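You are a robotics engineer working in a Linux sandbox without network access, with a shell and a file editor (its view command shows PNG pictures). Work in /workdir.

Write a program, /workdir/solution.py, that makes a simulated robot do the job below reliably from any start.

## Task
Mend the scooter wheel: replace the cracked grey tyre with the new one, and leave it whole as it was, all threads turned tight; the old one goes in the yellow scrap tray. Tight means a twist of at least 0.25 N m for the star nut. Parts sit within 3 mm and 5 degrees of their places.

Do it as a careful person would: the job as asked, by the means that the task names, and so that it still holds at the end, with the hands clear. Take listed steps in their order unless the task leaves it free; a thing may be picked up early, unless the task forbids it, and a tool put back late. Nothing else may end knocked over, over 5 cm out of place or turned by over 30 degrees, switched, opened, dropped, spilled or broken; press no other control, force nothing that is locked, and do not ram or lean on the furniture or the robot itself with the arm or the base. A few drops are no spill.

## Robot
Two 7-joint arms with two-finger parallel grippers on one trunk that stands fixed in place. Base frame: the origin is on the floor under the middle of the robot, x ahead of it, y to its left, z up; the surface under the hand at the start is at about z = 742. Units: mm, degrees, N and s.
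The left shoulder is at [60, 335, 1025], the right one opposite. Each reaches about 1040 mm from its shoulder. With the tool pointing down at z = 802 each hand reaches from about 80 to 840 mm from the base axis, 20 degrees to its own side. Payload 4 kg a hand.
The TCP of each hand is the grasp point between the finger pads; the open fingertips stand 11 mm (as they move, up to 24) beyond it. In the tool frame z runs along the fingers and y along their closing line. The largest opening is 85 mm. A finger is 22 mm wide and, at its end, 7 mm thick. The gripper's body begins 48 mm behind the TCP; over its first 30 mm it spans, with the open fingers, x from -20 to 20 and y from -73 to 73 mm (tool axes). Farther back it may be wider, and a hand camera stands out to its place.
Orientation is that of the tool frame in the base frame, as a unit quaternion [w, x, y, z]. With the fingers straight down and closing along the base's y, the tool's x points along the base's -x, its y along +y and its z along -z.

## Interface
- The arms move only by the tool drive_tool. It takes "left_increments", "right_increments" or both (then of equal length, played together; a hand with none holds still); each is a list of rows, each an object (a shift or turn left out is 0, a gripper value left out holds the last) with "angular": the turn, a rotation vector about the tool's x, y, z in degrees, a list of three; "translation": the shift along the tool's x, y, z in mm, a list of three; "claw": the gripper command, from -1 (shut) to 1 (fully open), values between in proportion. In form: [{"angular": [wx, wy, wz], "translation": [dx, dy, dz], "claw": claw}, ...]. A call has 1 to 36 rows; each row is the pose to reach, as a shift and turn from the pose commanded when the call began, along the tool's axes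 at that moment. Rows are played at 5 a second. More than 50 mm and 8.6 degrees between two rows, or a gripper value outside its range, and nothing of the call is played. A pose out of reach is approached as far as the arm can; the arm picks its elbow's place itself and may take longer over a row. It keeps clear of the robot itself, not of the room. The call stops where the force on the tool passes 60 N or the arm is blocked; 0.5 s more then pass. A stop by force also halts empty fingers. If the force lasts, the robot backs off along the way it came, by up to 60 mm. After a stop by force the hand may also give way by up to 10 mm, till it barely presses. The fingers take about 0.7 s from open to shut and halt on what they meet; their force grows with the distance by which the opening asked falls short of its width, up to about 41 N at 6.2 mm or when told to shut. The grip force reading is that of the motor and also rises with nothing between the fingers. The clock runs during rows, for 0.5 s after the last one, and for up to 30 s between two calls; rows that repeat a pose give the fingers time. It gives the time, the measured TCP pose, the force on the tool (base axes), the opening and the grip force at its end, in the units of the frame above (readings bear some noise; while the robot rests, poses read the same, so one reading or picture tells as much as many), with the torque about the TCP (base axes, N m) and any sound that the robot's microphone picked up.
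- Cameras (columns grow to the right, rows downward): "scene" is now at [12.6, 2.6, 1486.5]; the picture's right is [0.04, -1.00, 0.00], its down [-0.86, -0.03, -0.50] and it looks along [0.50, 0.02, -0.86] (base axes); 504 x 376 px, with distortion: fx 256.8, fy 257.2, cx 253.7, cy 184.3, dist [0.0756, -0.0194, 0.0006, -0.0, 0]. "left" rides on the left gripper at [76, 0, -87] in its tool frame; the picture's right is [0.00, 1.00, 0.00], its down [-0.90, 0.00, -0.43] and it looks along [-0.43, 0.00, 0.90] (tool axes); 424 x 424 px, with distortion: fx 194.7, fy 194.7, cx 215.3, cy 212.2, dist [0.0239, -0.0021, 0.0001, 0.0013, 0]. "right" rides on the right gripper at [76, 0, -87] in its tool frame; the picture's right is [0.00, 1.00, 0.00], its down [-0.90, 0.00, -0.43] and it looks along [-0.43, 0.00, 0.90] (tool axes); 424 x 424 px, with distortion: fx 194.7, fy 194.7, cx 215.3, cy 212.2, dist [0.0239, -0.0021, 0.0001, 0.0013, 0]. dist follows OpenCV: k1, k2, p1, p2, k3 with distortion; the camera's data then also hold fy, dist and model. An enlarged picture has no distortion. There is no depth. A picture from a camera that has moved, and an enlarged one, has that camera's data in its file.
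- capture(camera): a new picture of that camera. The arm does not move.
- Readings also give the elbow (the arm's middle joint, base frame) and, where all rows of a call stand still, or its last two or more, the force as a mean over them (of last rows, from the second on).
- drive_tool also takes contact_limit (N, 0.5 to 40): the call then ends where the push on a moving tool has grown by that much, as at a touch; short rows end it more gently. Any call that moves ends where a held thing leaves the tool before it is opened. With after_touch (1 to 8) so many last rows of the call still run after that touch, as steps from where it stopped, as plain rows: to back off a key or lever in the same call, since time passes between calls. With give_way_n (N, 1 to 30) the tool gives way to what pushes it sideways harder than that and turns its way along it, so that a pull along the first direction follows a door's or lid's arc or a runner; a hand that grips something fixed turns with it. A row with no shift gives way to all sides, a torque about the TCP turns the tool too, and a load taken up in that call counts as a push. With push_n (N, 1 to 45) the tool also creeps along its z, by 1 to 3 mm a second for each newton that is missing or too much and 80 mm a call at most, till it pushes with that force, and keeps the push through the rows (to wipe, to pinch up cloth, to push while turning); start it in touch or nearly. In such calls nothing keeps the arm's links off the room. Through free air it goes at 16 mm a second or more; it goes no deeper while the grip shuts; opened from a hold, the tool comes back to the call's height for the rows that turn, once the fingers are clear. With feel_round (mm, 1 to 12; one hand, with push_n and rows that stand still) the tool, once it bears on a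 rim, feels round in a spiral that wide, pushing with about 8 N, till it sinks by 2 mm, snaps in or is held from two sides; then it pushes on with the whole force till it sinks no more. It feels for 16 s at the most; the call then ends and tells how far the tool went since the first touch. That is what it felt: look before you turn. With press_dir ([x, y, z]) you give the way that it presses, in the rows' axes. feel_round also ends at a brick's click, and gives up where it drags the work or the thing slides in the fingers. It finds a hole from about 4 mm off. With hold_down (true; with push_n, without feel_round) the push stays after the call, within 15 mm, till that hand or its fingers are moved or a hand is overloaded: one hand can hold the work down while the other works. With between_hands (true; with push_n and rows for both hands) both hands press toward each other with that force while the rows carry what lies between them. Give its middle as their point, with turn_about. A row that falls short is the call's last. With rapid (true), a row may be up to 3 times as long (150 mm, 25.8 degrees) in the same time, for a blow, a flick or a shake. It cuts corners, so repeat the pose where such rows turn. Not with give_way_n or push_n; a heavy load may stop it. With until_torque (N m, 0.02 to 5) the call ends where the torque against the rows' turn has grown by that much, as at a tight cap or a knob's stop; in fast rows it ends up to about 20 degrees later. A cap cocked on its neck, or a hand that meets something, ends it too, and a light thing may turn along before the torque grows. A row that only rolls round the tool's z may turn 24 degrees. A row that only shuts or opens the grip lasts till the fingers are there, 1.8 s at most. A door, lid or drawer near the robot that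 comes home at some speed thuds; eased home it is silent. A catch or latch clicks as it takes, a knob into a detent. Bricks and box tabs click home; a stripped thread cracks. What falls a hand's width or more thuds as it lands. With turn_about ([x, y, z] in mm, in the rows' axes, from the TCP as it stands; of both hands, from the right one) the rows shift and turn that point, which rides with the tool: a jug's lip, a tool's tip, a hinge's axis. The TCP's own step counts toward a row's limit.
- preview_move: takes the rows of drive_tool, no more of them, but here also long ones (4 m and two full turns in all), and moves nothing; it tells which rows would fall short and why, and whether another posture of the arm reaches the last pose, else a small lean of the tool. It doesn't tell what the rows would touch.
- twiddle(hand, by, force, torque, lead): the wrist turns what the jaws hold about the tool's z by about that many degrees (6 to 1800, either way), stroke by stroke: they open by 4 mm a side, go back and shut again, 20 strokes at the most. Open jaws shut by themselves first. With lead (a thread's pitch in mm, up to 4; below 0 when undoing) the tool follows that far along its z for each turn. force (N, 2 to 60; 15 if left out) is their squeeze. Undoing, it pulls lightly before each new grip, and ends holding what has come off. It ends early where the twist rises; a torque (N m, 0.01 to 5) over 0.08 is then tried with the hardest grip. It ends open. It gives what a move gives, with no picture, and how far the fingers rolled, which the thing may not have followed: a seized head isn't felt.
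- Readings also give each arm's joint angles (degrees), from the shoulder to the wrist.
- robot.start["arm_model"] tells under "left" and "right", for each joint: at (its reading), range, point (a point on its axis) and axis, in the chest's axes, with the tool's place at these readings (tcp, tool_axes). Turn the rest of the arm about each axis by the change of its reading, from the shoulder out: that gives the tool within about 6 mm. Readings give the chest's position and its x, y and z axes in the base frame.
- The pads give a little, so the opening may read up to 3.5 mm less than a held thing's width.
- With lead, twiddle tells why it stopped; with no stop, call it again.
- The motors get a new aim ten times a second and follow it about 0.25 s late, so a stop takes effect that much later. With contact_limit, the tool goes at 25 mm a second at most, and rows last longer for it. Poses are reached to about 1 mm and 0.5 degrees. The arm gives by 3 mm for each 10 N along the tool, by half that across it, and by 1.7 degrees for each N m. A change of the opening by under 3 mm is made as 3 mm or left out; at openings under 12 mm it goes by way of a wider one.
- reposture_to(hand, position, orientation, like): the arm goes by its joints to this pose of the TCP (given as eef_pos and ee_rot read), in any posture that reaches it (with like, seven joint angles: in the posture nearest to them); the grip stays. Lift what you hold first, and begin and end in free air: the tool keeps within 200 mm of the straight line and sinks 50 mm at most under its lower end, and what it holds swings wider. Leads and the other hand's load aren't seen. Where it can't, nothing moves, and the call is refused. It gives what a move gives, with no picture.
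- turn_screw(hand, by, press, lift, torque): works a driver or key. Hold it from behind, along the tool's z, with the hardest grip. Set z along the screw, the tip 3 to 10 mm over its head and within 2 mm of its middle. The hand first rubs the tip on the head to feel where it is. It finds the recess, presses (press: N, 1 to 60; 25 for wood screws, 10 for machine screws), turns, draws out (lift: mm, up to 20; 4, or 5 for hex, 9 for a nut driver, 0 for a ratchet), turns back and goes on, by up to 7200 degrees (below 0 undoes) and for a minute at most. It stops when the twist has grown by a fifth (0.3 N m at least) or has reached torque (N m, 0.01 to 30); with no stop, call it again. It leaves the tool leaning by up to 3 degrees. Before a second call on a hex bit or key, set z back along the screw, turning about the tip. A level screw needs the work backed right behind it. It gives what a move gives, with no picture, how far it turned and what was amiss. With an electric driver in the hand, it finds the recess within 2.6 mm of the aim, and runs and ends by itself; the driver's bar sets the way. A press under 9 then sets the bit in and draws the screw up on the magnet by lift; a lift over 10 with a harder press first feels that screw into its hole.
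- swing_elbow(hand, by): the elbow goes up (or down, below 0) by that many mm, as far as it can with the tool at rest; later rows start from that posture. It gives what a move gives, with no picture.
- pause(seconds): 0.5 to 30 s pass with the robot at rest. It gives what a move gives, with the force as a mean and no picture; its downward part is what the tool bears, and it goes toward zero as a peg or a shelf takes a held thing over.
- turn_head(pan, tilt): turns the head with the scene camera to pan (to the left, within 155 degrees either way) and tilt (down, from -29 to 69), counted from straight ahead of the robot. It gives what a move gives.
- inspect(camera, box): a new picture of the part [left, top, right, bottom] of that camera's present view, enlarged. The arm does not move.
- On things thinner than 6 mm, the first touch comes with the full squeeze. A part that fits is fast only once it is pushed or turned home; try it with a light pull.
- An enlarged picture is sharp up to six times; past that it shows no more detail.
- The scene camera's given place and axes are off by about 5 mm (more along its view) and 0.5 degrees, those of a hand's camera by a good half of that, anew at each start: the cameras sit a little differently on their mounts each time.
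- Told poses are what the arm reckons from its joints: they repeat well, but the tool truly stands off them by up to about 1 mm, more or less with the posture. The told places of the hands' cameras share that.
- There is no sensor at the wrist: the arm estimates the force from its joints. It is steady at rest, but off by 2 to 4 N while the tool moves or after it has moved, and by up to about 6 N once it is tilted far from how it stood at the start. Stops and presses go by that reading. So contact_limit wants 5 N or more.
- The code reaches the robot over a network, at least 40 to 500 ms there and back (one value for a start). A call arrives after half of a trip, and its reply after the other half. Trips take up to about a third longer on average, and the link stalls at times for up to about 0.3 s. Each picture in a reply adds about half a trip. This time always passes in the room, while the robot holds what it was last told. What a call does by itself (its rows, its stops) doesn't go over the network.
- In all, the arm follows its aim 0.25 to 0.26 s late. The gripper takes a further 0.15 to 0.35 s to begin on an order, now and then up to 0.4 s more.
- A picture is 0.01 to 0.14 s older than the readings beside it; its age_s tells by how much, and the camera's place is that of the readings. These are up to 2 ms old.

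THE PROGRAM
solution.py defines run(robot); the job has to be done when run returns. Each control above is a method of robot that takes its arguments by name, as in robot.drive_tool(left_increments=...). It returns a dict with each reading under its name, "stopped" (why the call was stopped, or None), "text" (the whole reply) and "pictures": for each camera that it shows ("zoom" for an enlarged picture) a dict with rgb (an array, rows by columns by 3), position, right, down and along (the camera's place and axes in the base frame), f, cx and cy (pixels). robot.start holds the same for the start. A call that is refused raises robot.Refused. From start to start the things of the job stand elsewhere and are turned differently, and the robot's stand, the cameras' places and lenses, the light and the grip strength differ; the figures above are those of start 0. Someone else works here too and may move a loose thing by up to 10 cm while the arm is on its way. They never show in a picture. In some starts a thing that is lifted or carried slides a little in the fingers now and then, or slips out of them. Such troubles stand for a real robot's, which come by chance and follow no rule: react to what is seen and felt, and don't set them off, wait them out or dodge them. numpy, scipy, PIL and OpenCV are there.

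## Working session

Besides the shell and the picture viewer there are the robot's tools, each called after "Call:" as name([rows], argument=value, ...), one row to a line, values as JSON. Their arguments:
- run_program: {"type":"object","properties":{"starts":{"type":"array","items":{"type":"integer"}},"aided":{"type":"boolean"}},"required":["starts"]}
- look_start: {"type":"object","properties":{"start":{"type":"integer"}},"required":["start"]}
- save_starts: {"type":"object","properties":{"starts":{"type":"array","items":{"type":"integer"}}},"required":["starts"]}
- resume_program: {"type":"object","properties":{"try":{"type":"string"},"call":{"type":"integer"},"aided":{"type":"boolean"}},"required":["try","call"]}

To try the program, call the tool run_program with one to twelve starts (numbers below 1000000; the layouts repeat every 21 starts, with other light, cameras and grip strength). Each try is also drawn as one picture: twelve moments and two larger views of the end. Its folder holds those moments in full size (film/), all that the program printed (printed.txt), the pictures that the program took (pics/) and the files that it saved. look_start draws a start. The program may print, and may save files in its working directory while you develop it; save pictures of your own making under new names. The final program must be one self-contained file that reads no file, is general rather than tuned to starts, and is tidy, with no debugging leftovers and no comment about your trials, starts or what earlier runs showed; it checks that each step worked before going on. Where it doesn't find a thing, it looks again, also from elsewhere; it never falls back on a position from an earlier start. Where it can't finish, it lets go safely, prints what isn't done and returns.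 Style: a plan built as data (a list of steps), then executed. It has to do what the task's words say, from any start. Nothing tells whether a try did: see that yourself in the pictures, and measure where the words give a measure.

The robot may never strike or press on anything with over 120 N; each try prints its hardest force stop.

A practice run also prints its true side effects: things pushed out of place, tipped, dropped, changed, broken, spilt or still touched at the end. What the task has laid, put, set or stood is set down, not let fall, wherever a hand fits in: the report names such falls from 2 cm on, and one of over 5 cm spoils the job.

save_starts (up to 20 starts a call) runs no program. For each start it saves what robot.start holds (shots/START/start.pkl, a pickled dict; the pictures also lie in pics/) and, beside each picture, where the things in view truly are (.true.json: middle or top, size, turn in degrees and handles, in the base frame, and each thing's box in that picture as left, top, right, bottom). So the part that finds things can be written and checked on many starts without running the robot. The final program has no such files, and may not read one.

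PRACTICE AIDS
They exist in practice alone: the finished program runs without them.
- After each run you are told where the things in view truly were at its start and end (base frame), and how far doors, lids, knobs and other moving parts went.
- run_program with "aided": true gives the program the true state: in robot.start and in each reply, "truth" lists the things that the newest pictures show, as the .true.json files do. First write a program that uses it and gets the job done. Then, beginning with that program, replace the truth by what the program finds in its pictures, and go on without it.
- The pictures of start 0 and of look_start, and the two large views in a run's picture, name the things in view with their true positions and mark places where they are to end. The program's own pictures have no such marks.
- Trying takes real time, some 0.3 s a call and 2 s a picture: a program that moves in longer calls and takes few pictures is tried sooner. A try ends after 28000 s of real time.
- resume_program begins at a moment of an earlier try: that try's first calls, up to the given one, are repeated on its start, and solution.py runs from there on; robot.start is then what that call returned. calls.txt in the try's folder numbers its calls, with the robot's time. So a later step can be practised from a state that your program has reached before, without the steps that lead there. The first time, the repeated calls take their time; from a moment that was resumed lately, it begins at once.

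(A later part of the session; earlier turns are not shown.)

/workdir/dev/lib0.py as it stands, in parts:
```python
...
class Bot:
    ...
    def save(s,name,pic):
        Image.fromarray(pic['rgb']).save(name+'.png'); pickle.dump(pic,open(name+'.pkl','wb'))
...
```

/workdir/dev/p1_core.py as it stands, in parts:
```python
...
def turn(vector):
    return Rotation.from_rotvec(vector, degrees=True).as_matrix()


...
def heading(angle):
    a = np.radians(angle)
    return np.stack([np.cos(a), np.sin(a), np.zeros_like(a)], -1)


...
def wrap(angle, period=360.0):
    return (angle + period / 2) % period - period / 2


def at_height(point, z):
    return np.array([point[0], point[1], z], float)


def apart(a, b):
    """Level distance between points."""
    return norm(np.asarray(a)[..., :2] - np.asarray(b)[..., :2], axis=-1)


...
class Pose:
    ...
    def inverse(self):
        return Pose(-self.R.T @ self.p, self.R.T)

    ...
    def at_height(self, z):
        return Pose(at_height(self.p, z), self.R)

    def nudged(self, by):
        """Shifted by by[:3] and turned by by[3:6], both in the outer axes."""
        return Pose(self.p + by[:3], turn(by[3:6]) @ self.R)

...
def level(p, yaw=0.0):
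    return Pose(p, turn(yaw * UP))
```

View /tmp/t.png

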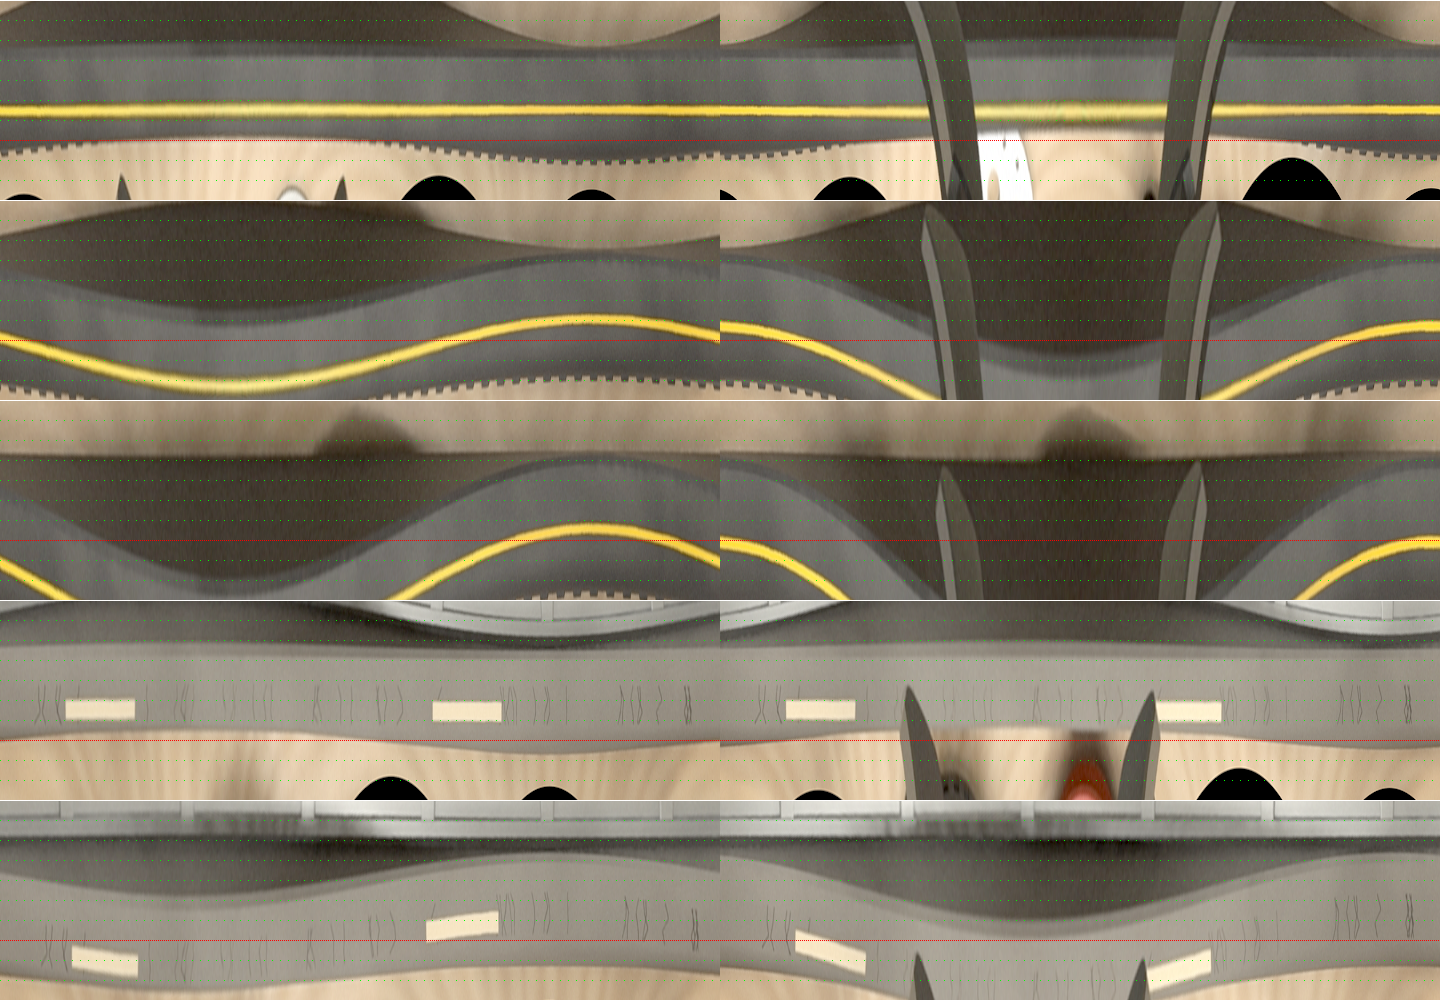

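```bash
cd /workdir && cat > dev/p2_parts.py <<'E'

# ---------------------------------------------------------------- the parts

# Points on a part's edges. Bulge holds the half axes of a rounded profile, whose outline depends
# on the viewpoint; line marks a thin bright stripe instead of a step.
Edges = namedtuple("Edges", "points normals bulge line")


def curve(points, normals, bulge=(0.0, 0.0), line=False):
    n = len(points)
    return Edges(points, np.broadcast_to(normals, (n, 3)), np.tile(bulge, (n, 1)), np.full(n, line))


def joined(*curves):
    return Edges(*(np.concatenate(column) for column in zip(*curves)))


def ring(radius, z, count, centre=0.0, **kind):
    out = heading(np.arange(count) * 360 / count)
    return curve(centre + radius * out + z * UP, out, **kind)


def straight(angle, start, end, side, z, count):
    along, across = heading(angle), heading(angle + 90)
    return curve(np.linspace(start, end, count)[:, None] * along + side * across + z * UP, across)


def star(z):
    def outline(angle):
        radius = np.interp(abs(wrap(angle, 60)), [0, 10, 20, 30], [23.0, 21.8, 19.5, 18.3])
        return radius[:, None] * heading(angle)

    angles = np.arange(2.5, 360, 5)
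    out = np.cross(outline(angles + 0.5) - outline(angles - 0.5), UP)
    return curve(outline(angles) + z * UP, out / norm(out, axis=1)[:, None])


def redness(rgb, ground):
    r, g, b = np.moveaxis(rgb, -1, 0)
    return np.clip(((r - g - np.maximum(g - b, 0)) / (r + 10) - 0.15) / 0.2, 0, 1)


def yellowness(rgb, ground):
    def strength(colour):
        return 1 - (colour[..., 2] + 8) / (colour[..., :2].min(-1) + 8)

    return np.clip((strength(rgb) - np.clip(strength(ground) + 0.08, 0.35, 0.55)) / 0.12, 0, 1)


def darkness(rgb, ground):
    return np.clip((0.7 - rgb[..., :2].sum(-1) / ground[:2].sum()) / 0.25, 0, 1)


def greyness(rgb, ground):
    def warmth(colour):
        return np.log((colour[..., :2].mean(-1) + 5) / (colour[..., 2] + 5))

    return np.clip((warmth(ground) - warmth(rgb)) / 0.15, 0, 1)


@dataclass(eq=False)
class Part:
    name: str
    radius: float
    height: float
    edges: Edges
    body: list                 # solid rings that hide edges: (inner, outer, low, high)
    circles: list              # (radius, z) of the circles that it is searched by
    colour: tuple              # (test, inner, outer, z) of a ring that has its typical colour
    symmetry: float = 0.0      # the turn after which it looks the same; 0 if it is round
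    seat: float = 0.0          # its underside above the table, when it is on the axle
    grip_width: float = 0.0
    grip_height: float = 0.0   # the TCP above its underside
    grip_radius: float = 0.0   # 0 for a grip across the hub, else the middle of the wall
    back: Edges = None         # its edges when it lies upside down


NUT = Part(
    "star nut", 23, 24, joined(star(24), ring(6.2, 24, 32)),
    [(6.2, 18.3, 8, 24), (6.2, 12, 0, 8)], [(6.2, 24)], (darkness, 8, 18, 20),
    symmetry=60, seat=116, grip_width=43, grip_height=26.5)
DISC = Part(
    "brake disc", 60, 16,
    joined(ring(60, 2, 90), ring(16.9, 15, 32), ring(6.45, 16, 16),
           *(ring(8.8, 2, 16, 34 * heading(a)) for a in range(0, 360, 60))),
    [(6.5, 60, 0, 2), (6.5, 17, 2, 15)], [(60, 2), (16.9, 15)], (darkness, 8, 16, 16),
    symmetry=60, seat=100, grip_width=34, grip_height=27.5)
RIM = Part(
    "outer rim half", 88, 45,
    joined(ring(87.9, 24.8, 140), ring(6.4, 45, 24), ring(19.3, 44.8, 24),
           *(straight(a, 30, 68, side, 25.3, 6) for a in range(0, 360, 60) for side in (-3.6, 3.6))),
    [(6.5, 75, 0, 22), (6.5, 88, 22, 25), (6.5, 20, 25, 44)], [(88, 25), (6.4, 45)],
    (redness, 64, 85, 25), symmetry=60, seat=55, grip_width=40, grip_height=54)
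TYRE_BORE = joined(ring(76.4, 41.5, 72), ring(76.4, 2.5, 72))
TYRE_BODY = [(76.5, 100, 2.5, 41.5)]
OLD_TYRE = Part(
    "cracked grey tyre", 105.5, 44, joined(TYRE_BORE, ring(90, 22, 120, bulge=(15.5, 24))),
    TYRE_BODY, [(76.4, 41.5), (104, 28)], (greyness, 81, 98, 44),
    seat=33.3, grip_width=27, grip_height=49, grip_radius=90.3)
NEW_TYRE = Part(
    "new tyre", 108, 44, joined(TYRE_BORE, ring(92.6, 43.7, 160, line=True)),
    TYRE_BODY, [(76.4, 41.5), (92.6, 43.7), (106, 28)], (darkness, 80, 100, 44),
    seat=33.3, grip_width=29, grip_height=48.5, grip_radius=91.3)
INNER_RIM = Part(
    "inner rim half", 88, 25, joined(ring(88, 3, 120), ring(73.5, 23.5, 60), ring(20, 25, 24)),
    [(6.5, 88, 0, 3), (6.5, 75, 3, 22)], [(88, 3), (73.5, 23.5)], (greyness, 25, 70, 25), seat=30.3)
TRAY = Part(
    "yellow scrap tray", 184, 30,
    joined(*(straight(a, -112, 112, 130, 30, 30) for a in range(0, 360, 90))),
    [], [], (yellowness, 0, 130, 20), symmetry=90)

AXLE_TOP = 128.0     # above the table
TRAY_FLOOR = 4.0
DISC_PLATE = 2.0
PITCH = 1.75

E
cat > dev/p3_vision.py <<'E'

# ---------------------------------------------------------------- seeing

def finger_length(width):
    """How far the fingertips stand beyond the TCP."""
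    return float(np.interp(width, [0, 28, 44, 55, 65, 85], [24.4, 24.2, 22.4, 20.3, 18.1, 11.5]))


def gripper_blocks(width):
    """Corners of convex blocks, in the tool frame, that enclose the fingers and their links."""
    gap, tip = width / 2 - 0.5, finger_length(width)
    for side in (-1, 1):
        pad = [(12.5, gap, tip + 1), (12.5, gap + 9, tip + 1), (12.5, gap, tip - 39),
               (12.5, gap + 13, tip - 39)]
        link = [(15, gap + 4, tip - 36), (15, gap + 27, tip - 40), (21, gap + 3, tip - 50),
                (21, 8, -75), (15, 73, -75)]
        for block in (pad, link):
            yield np.array([(s * x, side * y, z) for x, y, z in block for s in (-1, 1)])
    yield np.array([(x, y, z) for x in (-21, 21) for y in (-35, 35) for z in (-52, -85)])


class View:
    """A picture with its camera, whose told pose is corrected by the mount error."""

    def __init__(self, picture, mount, tool=None, width=85.0):
        self.rgb = np.asarray(picture["rgb"], np.float32)
        self.soft = cv2.GaussianBlur(16 * np.sqrt(self.rgb + 10), (0, 0), 1.0)
        axes = np.column_stack([picture[key] for key in ("right", "down", "along")])
        self.told = Pose(picture["position"], Rotation.from_matrix(axes).as_matrix())
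        self.focal = np.array([picture["f"], picture.get("fy", picture["f"])])
        self.centre = np.array([picture["cx"], picture["cy"]])
        self.lens = picture.get("dist", np.zeros(5))
        self.size = np.array(self.rgb.shape[1::-1])
        self.tool, self.width = tool, width
        self.set_mount(mount)

    def mounted(self, mount):
        return self.told @ Pose(mount[:3], turn(mount[3:]))

    def set_mount(self, mount):
        self.camera = self.mounted(mount)
        self.clear = np.ones(self.rgb.shape[:2], np.uint8)
        if self.tool is not None:
            for block in gripper_blocks(self.width):
                self.hide(self.tool(block))

    def hide(self, corners):
        hull = cv2.convexHull(np.clip(self.project(corners), -2e4, 2e4).astype(np.int32))
        cv2.fillConvexPoly(self.clear, hull, 0)

    def hide_part(self, part, pose):
        for inner, outer, low, high in part.body:
            outer = part.radius if outer > 0.75 * part.radius else outer
            for a in range(0, 360, 20):
                self.hide(pose([r * heading(b) + z * UP for r in (inner - 1, outer + 2)
                                for b in (a, a + 20) for z in (low, high)]))

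    def project(self, points, camera=None):
        camera = camera or self.camera
        local = (points - camera.p) @ camera.R
        depth = np.maximum(local[..., 2], 1.0)
        x, y = local[..., 0] / depth, local[..., 1] / depth
        k1, k2, p1, p2, k3 = self.lens
        r2 = np.minimum(x * x + y * y, 3.0)
        gain = 1 + r2 * (k1 + r2 * (k2 + r2 * k3)) + np.clip(2 * (p1 * y + p2 * x), -0.02, 0.02)
        return np.stack([x * gain + p2 * r2, y * gain + p1 * r2], -1) * self.focal + self.centre

    def shows(self, pixels):
        inside = ((pixels > 2) & (pixels < self.size - 3)).all(-1)
        index = np.clip(pixels, 0, self.size - 1).astype(int)
        return inside & (self.clear[index[..., 1], index[..., 0]] > 0)

    def from_above(self, grid, z):
        """The picture's colours on a level plane, and where they are valid."""
        pixels = self.project(grid + z * UP)
        middle = len(grid) // 2
        shrink = norm(pixels[middle, middle] - pixels[middle + 1, middle + 1]) / 1.4
        smooth = cv2.GaussianBlur(self.rgb, (0, 0), float(np.clip(0.4 * shrink, 0.3, 4)))
        return sample(smooth, pixels), self.shows(pixels)


def sample(image, pixels):
    pixels = np.clip(pixels, -2e4, 2e4).astype(np.float32)
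    return cv2.remap(image, pixels[..., 0], pixels[..., 1], cv2.INTER_LINEAR,
                     borderMode=cv2.BORDER_REPLICATE)


def level_grid(centre, half, cell):
    steps = np.arange(-round(half / cell), round(half / cell) + 1) * cell
    x, y = np.meshgrid(centre[0] + steps, centre[1] + steps)
    return np.stack([x, y, np.zeros_like(x)], -1)


def visible_edges(part, eye):
    """The edges of a part that it does not hide itself, from an eye in its own frame."""
    edges = part.back if part.back and eye[2] < 0 else part.edges
    sight = eye - edges.points
    facing = np.stack([abs(sight[:, 2]), -(sight * edges.normals).sum(1) * np.sign(sight[:, 2])], 1)
    swell = edges.bulge ** 2 * facing / (norm(edges.bulge * facing, axis=1)[:, None] + 1e-9)
    points = edges.points + swell[:, :1] * edges.normals + swell[:, 1:] * UP
    sight = eye - points
    sight /= norm(sight, axis=1)[:, None]
    rays = points[:, None] + sight[:, None] * np.arange(1.5, 70, 1.0)[:, None]
    r, z = norm(rays[..., :2], axis=-1), rays[..., 2]
    seen = np.ones(len(points), bool)
    for inner, outer, low, high in part.body:
        seen &= ~((r > inner) & (r < outer) & (z > low) & (z < high)).any(1)
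    return Edges(points[seen], edges.normals[seen], edges.bulge[seen], edges.line[seen])


Matches = namedtuple("Matches", "points pixels across scale found line")


def match_edges(view, part, pose, reach):
    """Search the picture up to reach mm to either side of each edge of the model."""
    edges = visible_edges(part, pose.inverse()(view.camera.p))
    world = pose(edges.points)
    pixels = view.project(world)
    shown = view.shows(pixels)
    if shown.sum() < 12:
        return None
    points, normals, line = edges.points[shown], edges.normals[shown], edges.line[shown]
    pixels = pixels[shown]
    along = view.project(pose(points + 0.1 * np.cross(UP, normals))) - pixels
    along /= norm(along, axis=1)[:, None] + 1e-12
    across = along[:, ::-1] * [1, -1]
    scale = view.focal[0] / np.maximum((world[shown] - view.camera.p) @ view.camera.R[:, 2], 30)
    span = np.maximum(reach * scale, 2.0)
    offsets = np.arange(-np.ceil(span.max()) - 4, np.ceil(span.max()) + 4.1, 0.5)
    spots = pixels[:, None] + across[:, None] * offsets[:, None]
    profile = sum(sample(view.soft, spots + s * along[:, None]) for s in (-2, 0, 2)) / 3
    strength = 2 * norm(ndimage.gaussian_filter1d(profile, 1.2, 1, order=1, mode="nearest"), axis=2)
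    if line.any():
        blur = max(1.5, 2 * np.median(scale[line]))
        light = profile[line][..., :2].sum(2)
        strength[line] = 0.5 * (ndimage.gaussian_filter1d(light, blur, 1, mode="nearest")
                                - ndimage.gaussian_filter1d(light, 2 * blur, 1, mode="nearest"))
    peak = (strength >= np.roll(strength, 1, 1)) & (strength > np.roll(strength, -1, 1))
    peak &= (strength > 2.2) & (abs(offsets) <= span[:, None])
    merit = peak * np.sqrt(np.clip(strength, 0, 25)) * np.exp(-0.7 * (offsets / span[:, None]) ** 2)
    rows, best = np.arange(len(points)), np.clip(merit.argmax(1), 1, len(offsets) - 2)
    before, top, after = (strength[rows, best + k] for k in (-1, 0, 1))
    fine = np.clip((after - before) / (4 * top - 2 * before - 2 * after + 1e-9), -0.5, 0.5)
    pixels = pixels + across * (offsets[best] + 0.5 * fine)[:, None]
    return Matches(points, pixels, across, scale, merit.max(1) > 0, line)


def misfit(view, matches, pose, camera=None):
    """How far each edge that was found lies from the model, in pixels."""
    return ((view.project(pose(matches.points), camera) - matches.pixels) * matches.across).sum(1)


def agreement(view, part, pose, within=0.6):
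    """The share of the part's edges in view that the picture bears out."""
    matches = match_edges(view, part, pose, 1.5 * within)
    if matches is None:
        return 0.0
    good = matches.found & (abs(misfit(view, matches, pose)) < np.maximum(within * matches.scale, 1))
    return good.sum() / max(len(good), 0.25 * len(part.edges.points))


# How far a fit may stray from its first guess: x, y, z and the turns about them.
RESTING = np.array([30, 30, 0.5, 0.1, 0.1, 20])
LEVEL = np.array([30, 30, 15, 0.1, 0.1, 20])
FREE = np.array([30, 30, 15, 12, 12, 20])
MOUNT_SPREAD = np.array([3, 3, 5, 0.3, 0.3, 0.3])


def fit(views, part, guess, spread, reaches=(5, 4, 3, 2, 1.2, 0.8), mount=None):
    """Fit the part's pose to its edges; given a camera's mount error, refine that as well."""
    spread = np.array(spread, float)
    spread[5] = spread[5] if part.symmetry else 0.1
    x = np.zeros(6)
    if mount is not None:
        x, spread = np.r_[x, mount], np.r_[spread, MOUNT_SPREAD]
    for reach in reaches:
        pairs = [(view, match_edges(view, part, guess.nudged(x), reach)) for view in views]
        pairs = [(view, matches) for view, matches in pairs if matches is not None]
        if not pairs:
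            break

        def errors(trial):
            pose = guess.nudged(trial)
            return np.concatenate([
                (misfit(view, m, pose, None if mount is None else view.mounted(trial[6:]))
                 / np.maximum(0.3 * reach * m.scale, 0.5))[m.found] for view, m in pairs])

        for _ in range(3):
            error = errors(x)
            slope = np.column_stack([(errors(x + d) - error) / 0.01 for d in 0.01 * np.eye(len(x))])
            weighted = slope.T * 0.3 / (1 + error ** 2)
            x = x - np.linalg.solve(weighted @ slope + np.diag(spread ** -2),
                                    weighted @ error + x / spread ** 2)
        if mount is not None:
            for view in views:
                view.set_mount(x[6:])
    return guess.nudged(x) if mount is None else (guess.nudged(x), x[6:])


def likely_places(view, part, near, within, count=3):
    """Places where the part's colour and circles show, if it lies level at near's height."""
    cell = max(part.radius / 45, 1.0, within / 220)
    grid = level_grid(near, within + 1.3 * part.radius, cell)
    stencil = level_grid(np.zeros(2), 1.5 * part.radius, cell)
    r, angle = norm(stencil, axis=2), np.arctan2(stencil[..., 1], stencil[..., 0])

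    def mean_over(values, weights, pattern=1.0):
        kernel = (weights * pattern / weights.sum()).astype(np.float32)
        return cv2.filter2D(values.astype(np.float32), -1, kernel, borderType=cv2.BORDER_CONSTANT)

    test, inner, outer, z = part.colour
    rgb, valid = view.from_above(grid, near[2] + z)
    if valid.sum() < 50:
        return []
    coloured = test(rgb, view.ground) * valid

    def share(zone):
        return mean_over(coloured, zone) / np.maximum(mean_over(valid, zone), 0.35)

    colour = share((r >= inner) & (r <= outer)) - 0.6 * share((r > 1.25 * outer + 5) & (r < 1.25 * outer + 20))
    roundness = np.zeros(grid.shape[:2])
    for radius, z in part.circles:
        rgb, valid = view.from_above(grid, near[2] + z)
        soft = cv2.GaussianBlur(16 * np.sqrt(rgb + 10), (0, 0), 0.8)
        dy, dx = np.gradient(soft, axis=(0, 1))
        xx, yy, xy = (dx * dx).sum(2), (dy * dy).sum(2), (dx * dy).sum(2)
        gain = valid / (xx + yy + 16)
        band = np.exp(-0.5 * ((r - radius) / cell) ** 2)
        roundness += (mean_over((xx - yy) * gain, band, np.cos(2 * angle))
                      + mean_over(2 * xy * gain, band, np.sin(2 * angle))) / len(part.circles)
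    score = (np.maximum(colour, 0) + 0.1) * (np.maximum(roundness, 0) + 0.2) * (apart(grid, near) <= within)
    places = []
    for _ in range(count):
        best = np.unravel_index(score.argmax(), score.shape)
        if colour[best] > 0.15:
            places.append(at_height(grid[best], near[2]))
        score[apart(grid, grid[best]) < 0.5 * part.radius] = 0
    return places


def find(view, part, near, within, spread=LEVEL):
    """The part's pose within that distance of near, and its agreement with the picture."""
    best, best_share = None, 0.0
    for place in likely_places(view, part, near, within):
        pose = level(place)
        if part.symmetry:
            trials = [level(place, yaw) for yaw in np.arange(0, part.symmetry, 10)]
            trials = [fit([view], part, trial, np.minimum(spread, LEVEL), (8, 4)) for trial in trials]
            pose = max(trials, key=lambda trial: agreement(view, part, trial, 1.0))
        else:
            pose = fit([view], part, pose, np.minimum(spread, LEVEL), (8, 4))
        pose = fit([view], part, pose, spread, (3, 2, 1.2, 0.8))
        share = agreement(view, part, pose)
        if share > best_share:
            best, best_share = pose, share
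        if share > 0.75:
            break
    return best, best_share

E
python - <<'E'
s=open('/workdir/dev/p3_vision.py').read()
s=s.replace("""    def __init__(self, picture, mount, tool=None, width=85.0):""","""    def __init__(self, picture, mount, ground, tool=None, width=85.0):""").replace("self.tool, self.width = tool, width","self.ground, self.tool, self.width = ground, tool, width")
open('/workdir/dev/p3_vision.py','w').write(s)
E
cat > dev/off.py <<'E'
import pickle,time,glob,json,sys
exec(''.join(open(f).read() for f in sorted(glob.glob('/workdir/dev/p[0-9]_*.py'))))
from PIL import Image
np.set_printoptions(suppress=True,precision=2,linewidth=200)
def draw(view,part=None,pose=None):
    im=view.rgb.copy(); im[view.clear==0]=im[view.clear==0]*0.7+[0,0,70]; im=im.astype(np.uint8)
    if pose is not None:
        m=match_edges(view,part,pose,0.9)
        if m is not None:
            good=m.found&(abs(misfit(view,m,pose))<np.maximum(0.6*m.scale,1))
            for q,g in zip(view.project(pose(m.points)),good): cv2.circle(im,(int(round(q[0])),int(round(q[1]))),1,(0,255,0) if g else (255,0,255),-1)
    return im
def tile(ims,cols,name='/tmp/t.png',scale=1):
    w=max(i.shape[1] for i in ims);h=max(i.shape[0] for i in ims)
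    g=Image.new('RGB',(w*cols,h*((len(ims)+cols-1)//cols)))
    for k,i in enumerate(ims): g.paste(Image.fromarray(i),(k%cols*w,k//cols*h))
    g.resize((int(g.width*scale),int(g.height*scale)),Image.LANCZOS).save(name)
E
cat > dev/t1.py <<'E'
exec(open('/workdir/dev/off.py').read())
D=pickle.load(open('/workdir/runs/010_start0/data.pkl','rb'))
parts=dict(disc=DISC,rim=RIM,nut=NUT,tyre=NEW_TYRE,open=OLD_TYRE)
G=np.array([200,165,125.])
ims=[]; m0=None
for n,part in parts.items():
    ds=[d for d in D if d['name']==n]
    vs=[View(d['pic'],np.zeros(6),G,Pose(d['p'],d['R']),d['w']) for d in ds]
    t=time.time()
    r=[find(v,part,d['P']+[9,9,0],120) for v,d in zip(vs,ds)]
    print(n,'raw',[round(x[1],2) for x in r],r[0][0].p,(time.time()-t)/5)
    g=level(at_height(np.mean([x[0].p for x in r],0),ds[0]['P'][2]),r[0][0].yaw)
    pose,m=fit(vs[::2],part,g,RESTING,(8,6,4,3,2,1.2,0.8),np.zeros(6)); print('  cal',pose.p,m)
    if m0 is None: m0=m; np.save('/tmp/m0.npy',m0)
    for v,d in zip(vs,ds):
        v.set_mount(m0); p,s=find(v,part,d['P']+[9,9,0],120,FREE); print('    ',p.p,'%.1f %.1f %.2f'%(wrap(p.yaw,60),p.tilt,s))
        if d is ds[2] or d is ds[3]: ims.append(draw(v,part,p))
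v=View(D[0]['full'],m0,G,Pose(D[0]['p'],D[0]['R']),85); ims.append(draw(v))
tile(ims,4)
E
python dev/t1.py
```

```text
disc raw [np.float64(0.97), np.float64(1.0), np.float64(0.99), np.float64(1.0), np.float64(1.0)] [347.64 416.45 750.01] 0.17196416854858398
  cal [350.42 420.27 742.03] [-1.54  0.58  8.88  0.06 -0.1  -0.02]
     [350.32 420.18 742.19] -28.7 0.0 0.97
     [350.2  420.4  741.92] -28.7 0.1 1.00
     [350.43 420.33 741.99] -28.7 0.1 0.99
     [350.55 420.12 741.85] -28.7 0.2 1.00
     [350.51 420.18 741.94] -28.7 0.0 0.99
rim raw [np.float64(0.97), np.float64(0.93), np.float64(0.98), np.float64(1.0), np.float64(0.97)] [395.85  49.65 749.81] 0.1385188579559326
  cal [400.38  49.38 742.07] [-1.53  0.52  8.78  0.05 -0.07 -0.01]
     [400.44  49.41 741.97] -26.7 0.0 0.97
     [400.51  49.51 742.1 ] -26.6 0.0 0.94
     [400.46  49.52 741.96] -26.7 0.1 0.98
     [400.4   49.25 742.3 ] -26.6 0.2 1.00
     [400.23  49.23 742.13] -26.6 0.1 0.97
nut raw [np.float64(1.0), np.float64(1.0), np.float64(1.0), np.float64(1.0), np.float64(1.0)] [319.6  153.01 749.57] 0.10249638557434082
  cal [323.89 153.85 742.06] [-1.67  0.53  8.54  0.05 -0.04  0.  ]
     [324.11 154.08 741.68] 1.4 0.1 1.00
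     [323.89 154.02 742.21] 1.5 0.2 1.00
     [323.86 153.86 741.8 ] 1.4 0.0 1.00
     [323.82 153.74 741.77] 1.4 0.1 1.00
     [323.87 153.74 741.93] 1.6 0.2 1.00
tyre raw [np.float64(0.27), np.float64(0.65), np.float64(0.32), np.float64(0.32), np.float64(0.35)] [524.74 290.65 742.58] 0.14036622047424316
  cal [526.15 289.32 742.01] [-1.62 -0.87 -0.01  0.1  -0.04  0.01]
     [521.14 293.79 742.49] 0.0 0.3 0.69
     [521.06 293.99 742.43] 0.0 0.3 0.62
     [521.02 294.05 742.49] 0.0 0.3 0.62
     [520.97 293.71 742.42] 0.0 0.2 0.61
     [521.22 293.68 742.55] 0.0 0.3 0.71
open raw [np.float64(0.36), np.float64(0.46), np.float64(0.32), np.float64(0.7), np.float64(0.28)] [653.8   43.79 778.13] 0.11648468971252442
  cal [659.88  44.75 775.09] [-1.71  0.77 10.52  0.21 -0.06 -0.01]
     [659.58  44.62 776.64] -0.0 0.4 0.72
     [659.8   44.89 776.97] 0.0 1.2 0.80
     [660.23  44.58 776.63] -0.0 0.4 0.73
     [659.96  44.65 776.87] -0.0 1.3 0.83
     [659.87  45.14 776.63] -0.0 0.4 0.73
```

View /tmp/t.png

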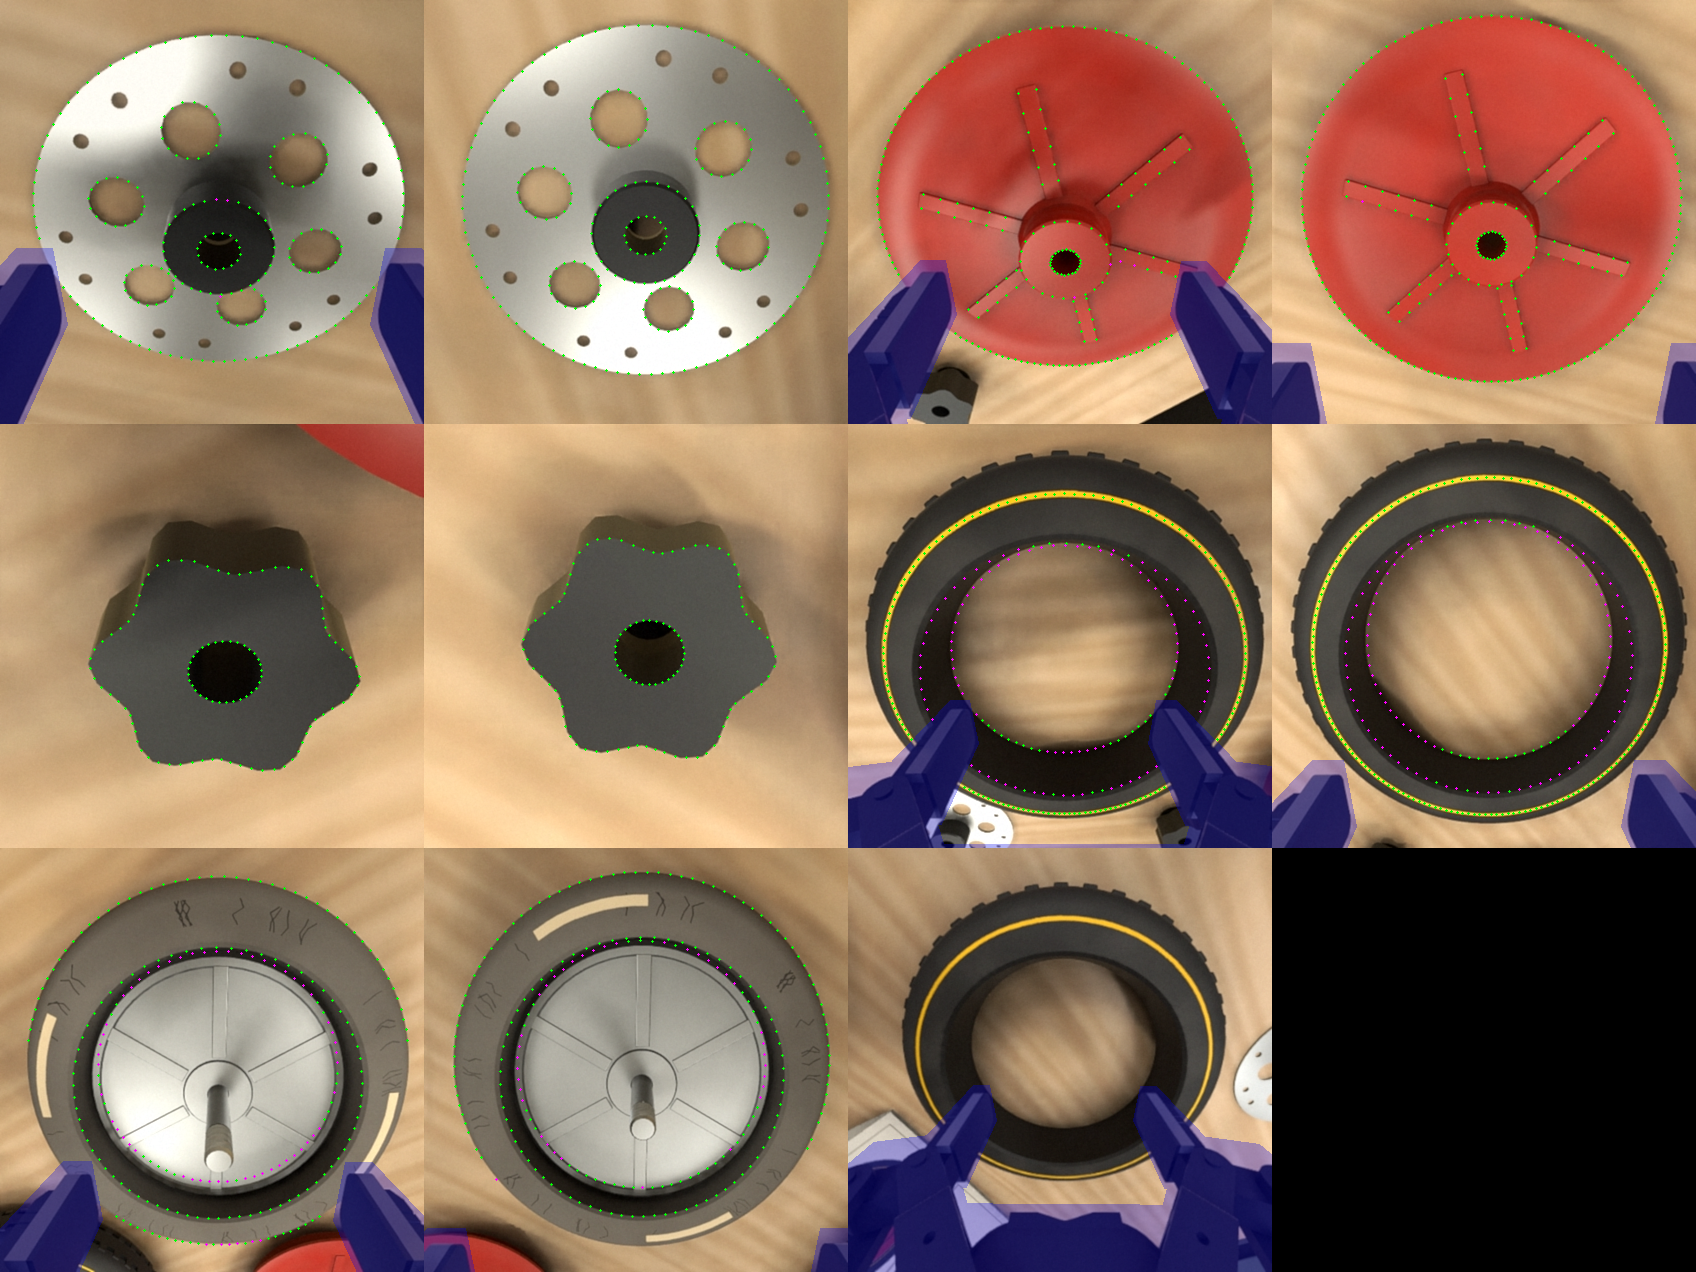

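```bash
cd /workdir && cat > dev/t2.py <<'E'
exec(open('/workdir/dev/off.py').read())
from scipy.optimize import least_squares
import copy
D=pickle.load(open('/workdir/runs/010_start0/data.pkl','rb')); m0=np.load('/tmp/m0.npy'); G=np.array([200,165,125.])
def gfit(n,part,pose,f,x0,reaches=(2.5,2,1.5,1)):
    vs=[View(d['pic'],m0,G,Pose(d['p'],d['R']),d['w']) for d in D if d['name']==n]; x=np.array(x0,float)
    def P(x):
        q=copy.copy(part); q.edges=f(x); return q
    for reach in reaches:
        ms=[match_edges(v,P(x),pose,reach) for v in vs]
        def allpts(v,x):
            q=P(x); q.body=[]; return visible_edges(q,pose.inverse()(v.camera.p)).points
        idx=[norm(m.points[:,None]-allpts(v,x)[None],axis=2).argmin(1) for v,m in zip(vs,ms)]
        def res(x): return np.r_[np.concatenate([(misfit(v,m._replace(points=allpts(v,x)[i]),pose)/m.scale)[m.found] for v,m,i in zip(vs,ms,idx)]),(x-x0)*0.05]
        r=least_squares(res,x,loss='cauchy',f_scale=reach/4); x=r.x
    print(n,x,np.median(abs(r.fun)).round(2),np.mean([m.found.mean() for m in ms]).round(2))
N=level([521.1,293.9,742]); O=level([659.9,44.7,775.3])
gfit('tyre',NEW_TYRE,N,lambda x:ring(x[0],x[1],160,line=True),[92.6,43.7])
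gfit('tyre',NEW_TYRE,N,lambda x:ring(x[0],x[1],160),[76.4,41.5])
gfit('tyre',NEW_TYRE,N,lambda x:ring(x[0],x[1],160),[79,44],(1.2,1,.8))
NEW_TYRE.body=[(77.5,100,2.5,41.5)]
gfit('tyre',NEW_TYRE,N,lambda x:ring(x[0],x[1],160),[76.4,2.5])
gfit('tyre',NEW_TYRE,N,lambda x:ring(x[0],22,160,bulge=x[1:]),[90,17.5,24],(3,3,2))
gfit('open',OLD_TYRE,O,lambda x:ring(x[0],x[1],160),[76.4,41.5])
gfit('open',OLD_TYRE,O,lambda x:ring(x[0],22,160,bulge=x[1:]),[90,15.5,24])
gfit('open',OLD_TYRE,O,lambda x:ring(x[0],x[3],160,bulge=x[1:3]),[90,15.5,24,22])
I=level([659.9,44.7,772.3])
gfit('open',INNER_RIM,I,lambda x:ring(x[0],x[1],160),[74.5,23])
gfit('open',INNER_RIM,I,lambda x:ring(x[0],x[1],60),[20,25])
E
python dev/t2.py
```

```text
tyre [92.49 44.13] 0.11 1.0
tyre [77.43 41.85] 0.08 0.93
tyre [79.34 43.96] 0.08 0.95
tyre [77.52  2.29] 0.09 0.92
tyre [99.42  9.13 20.15] 0.2 1.0
open [77.21 41.75] 0.07 1.0
open [100.7    4.83  16.37] 0.1 1.0
open [87.68 17.53 19.99 26.78] 0.11 1.0
open [73.9  24.88] 0.1 1.0
open [19.64 24.21] 0.09 0.94
```

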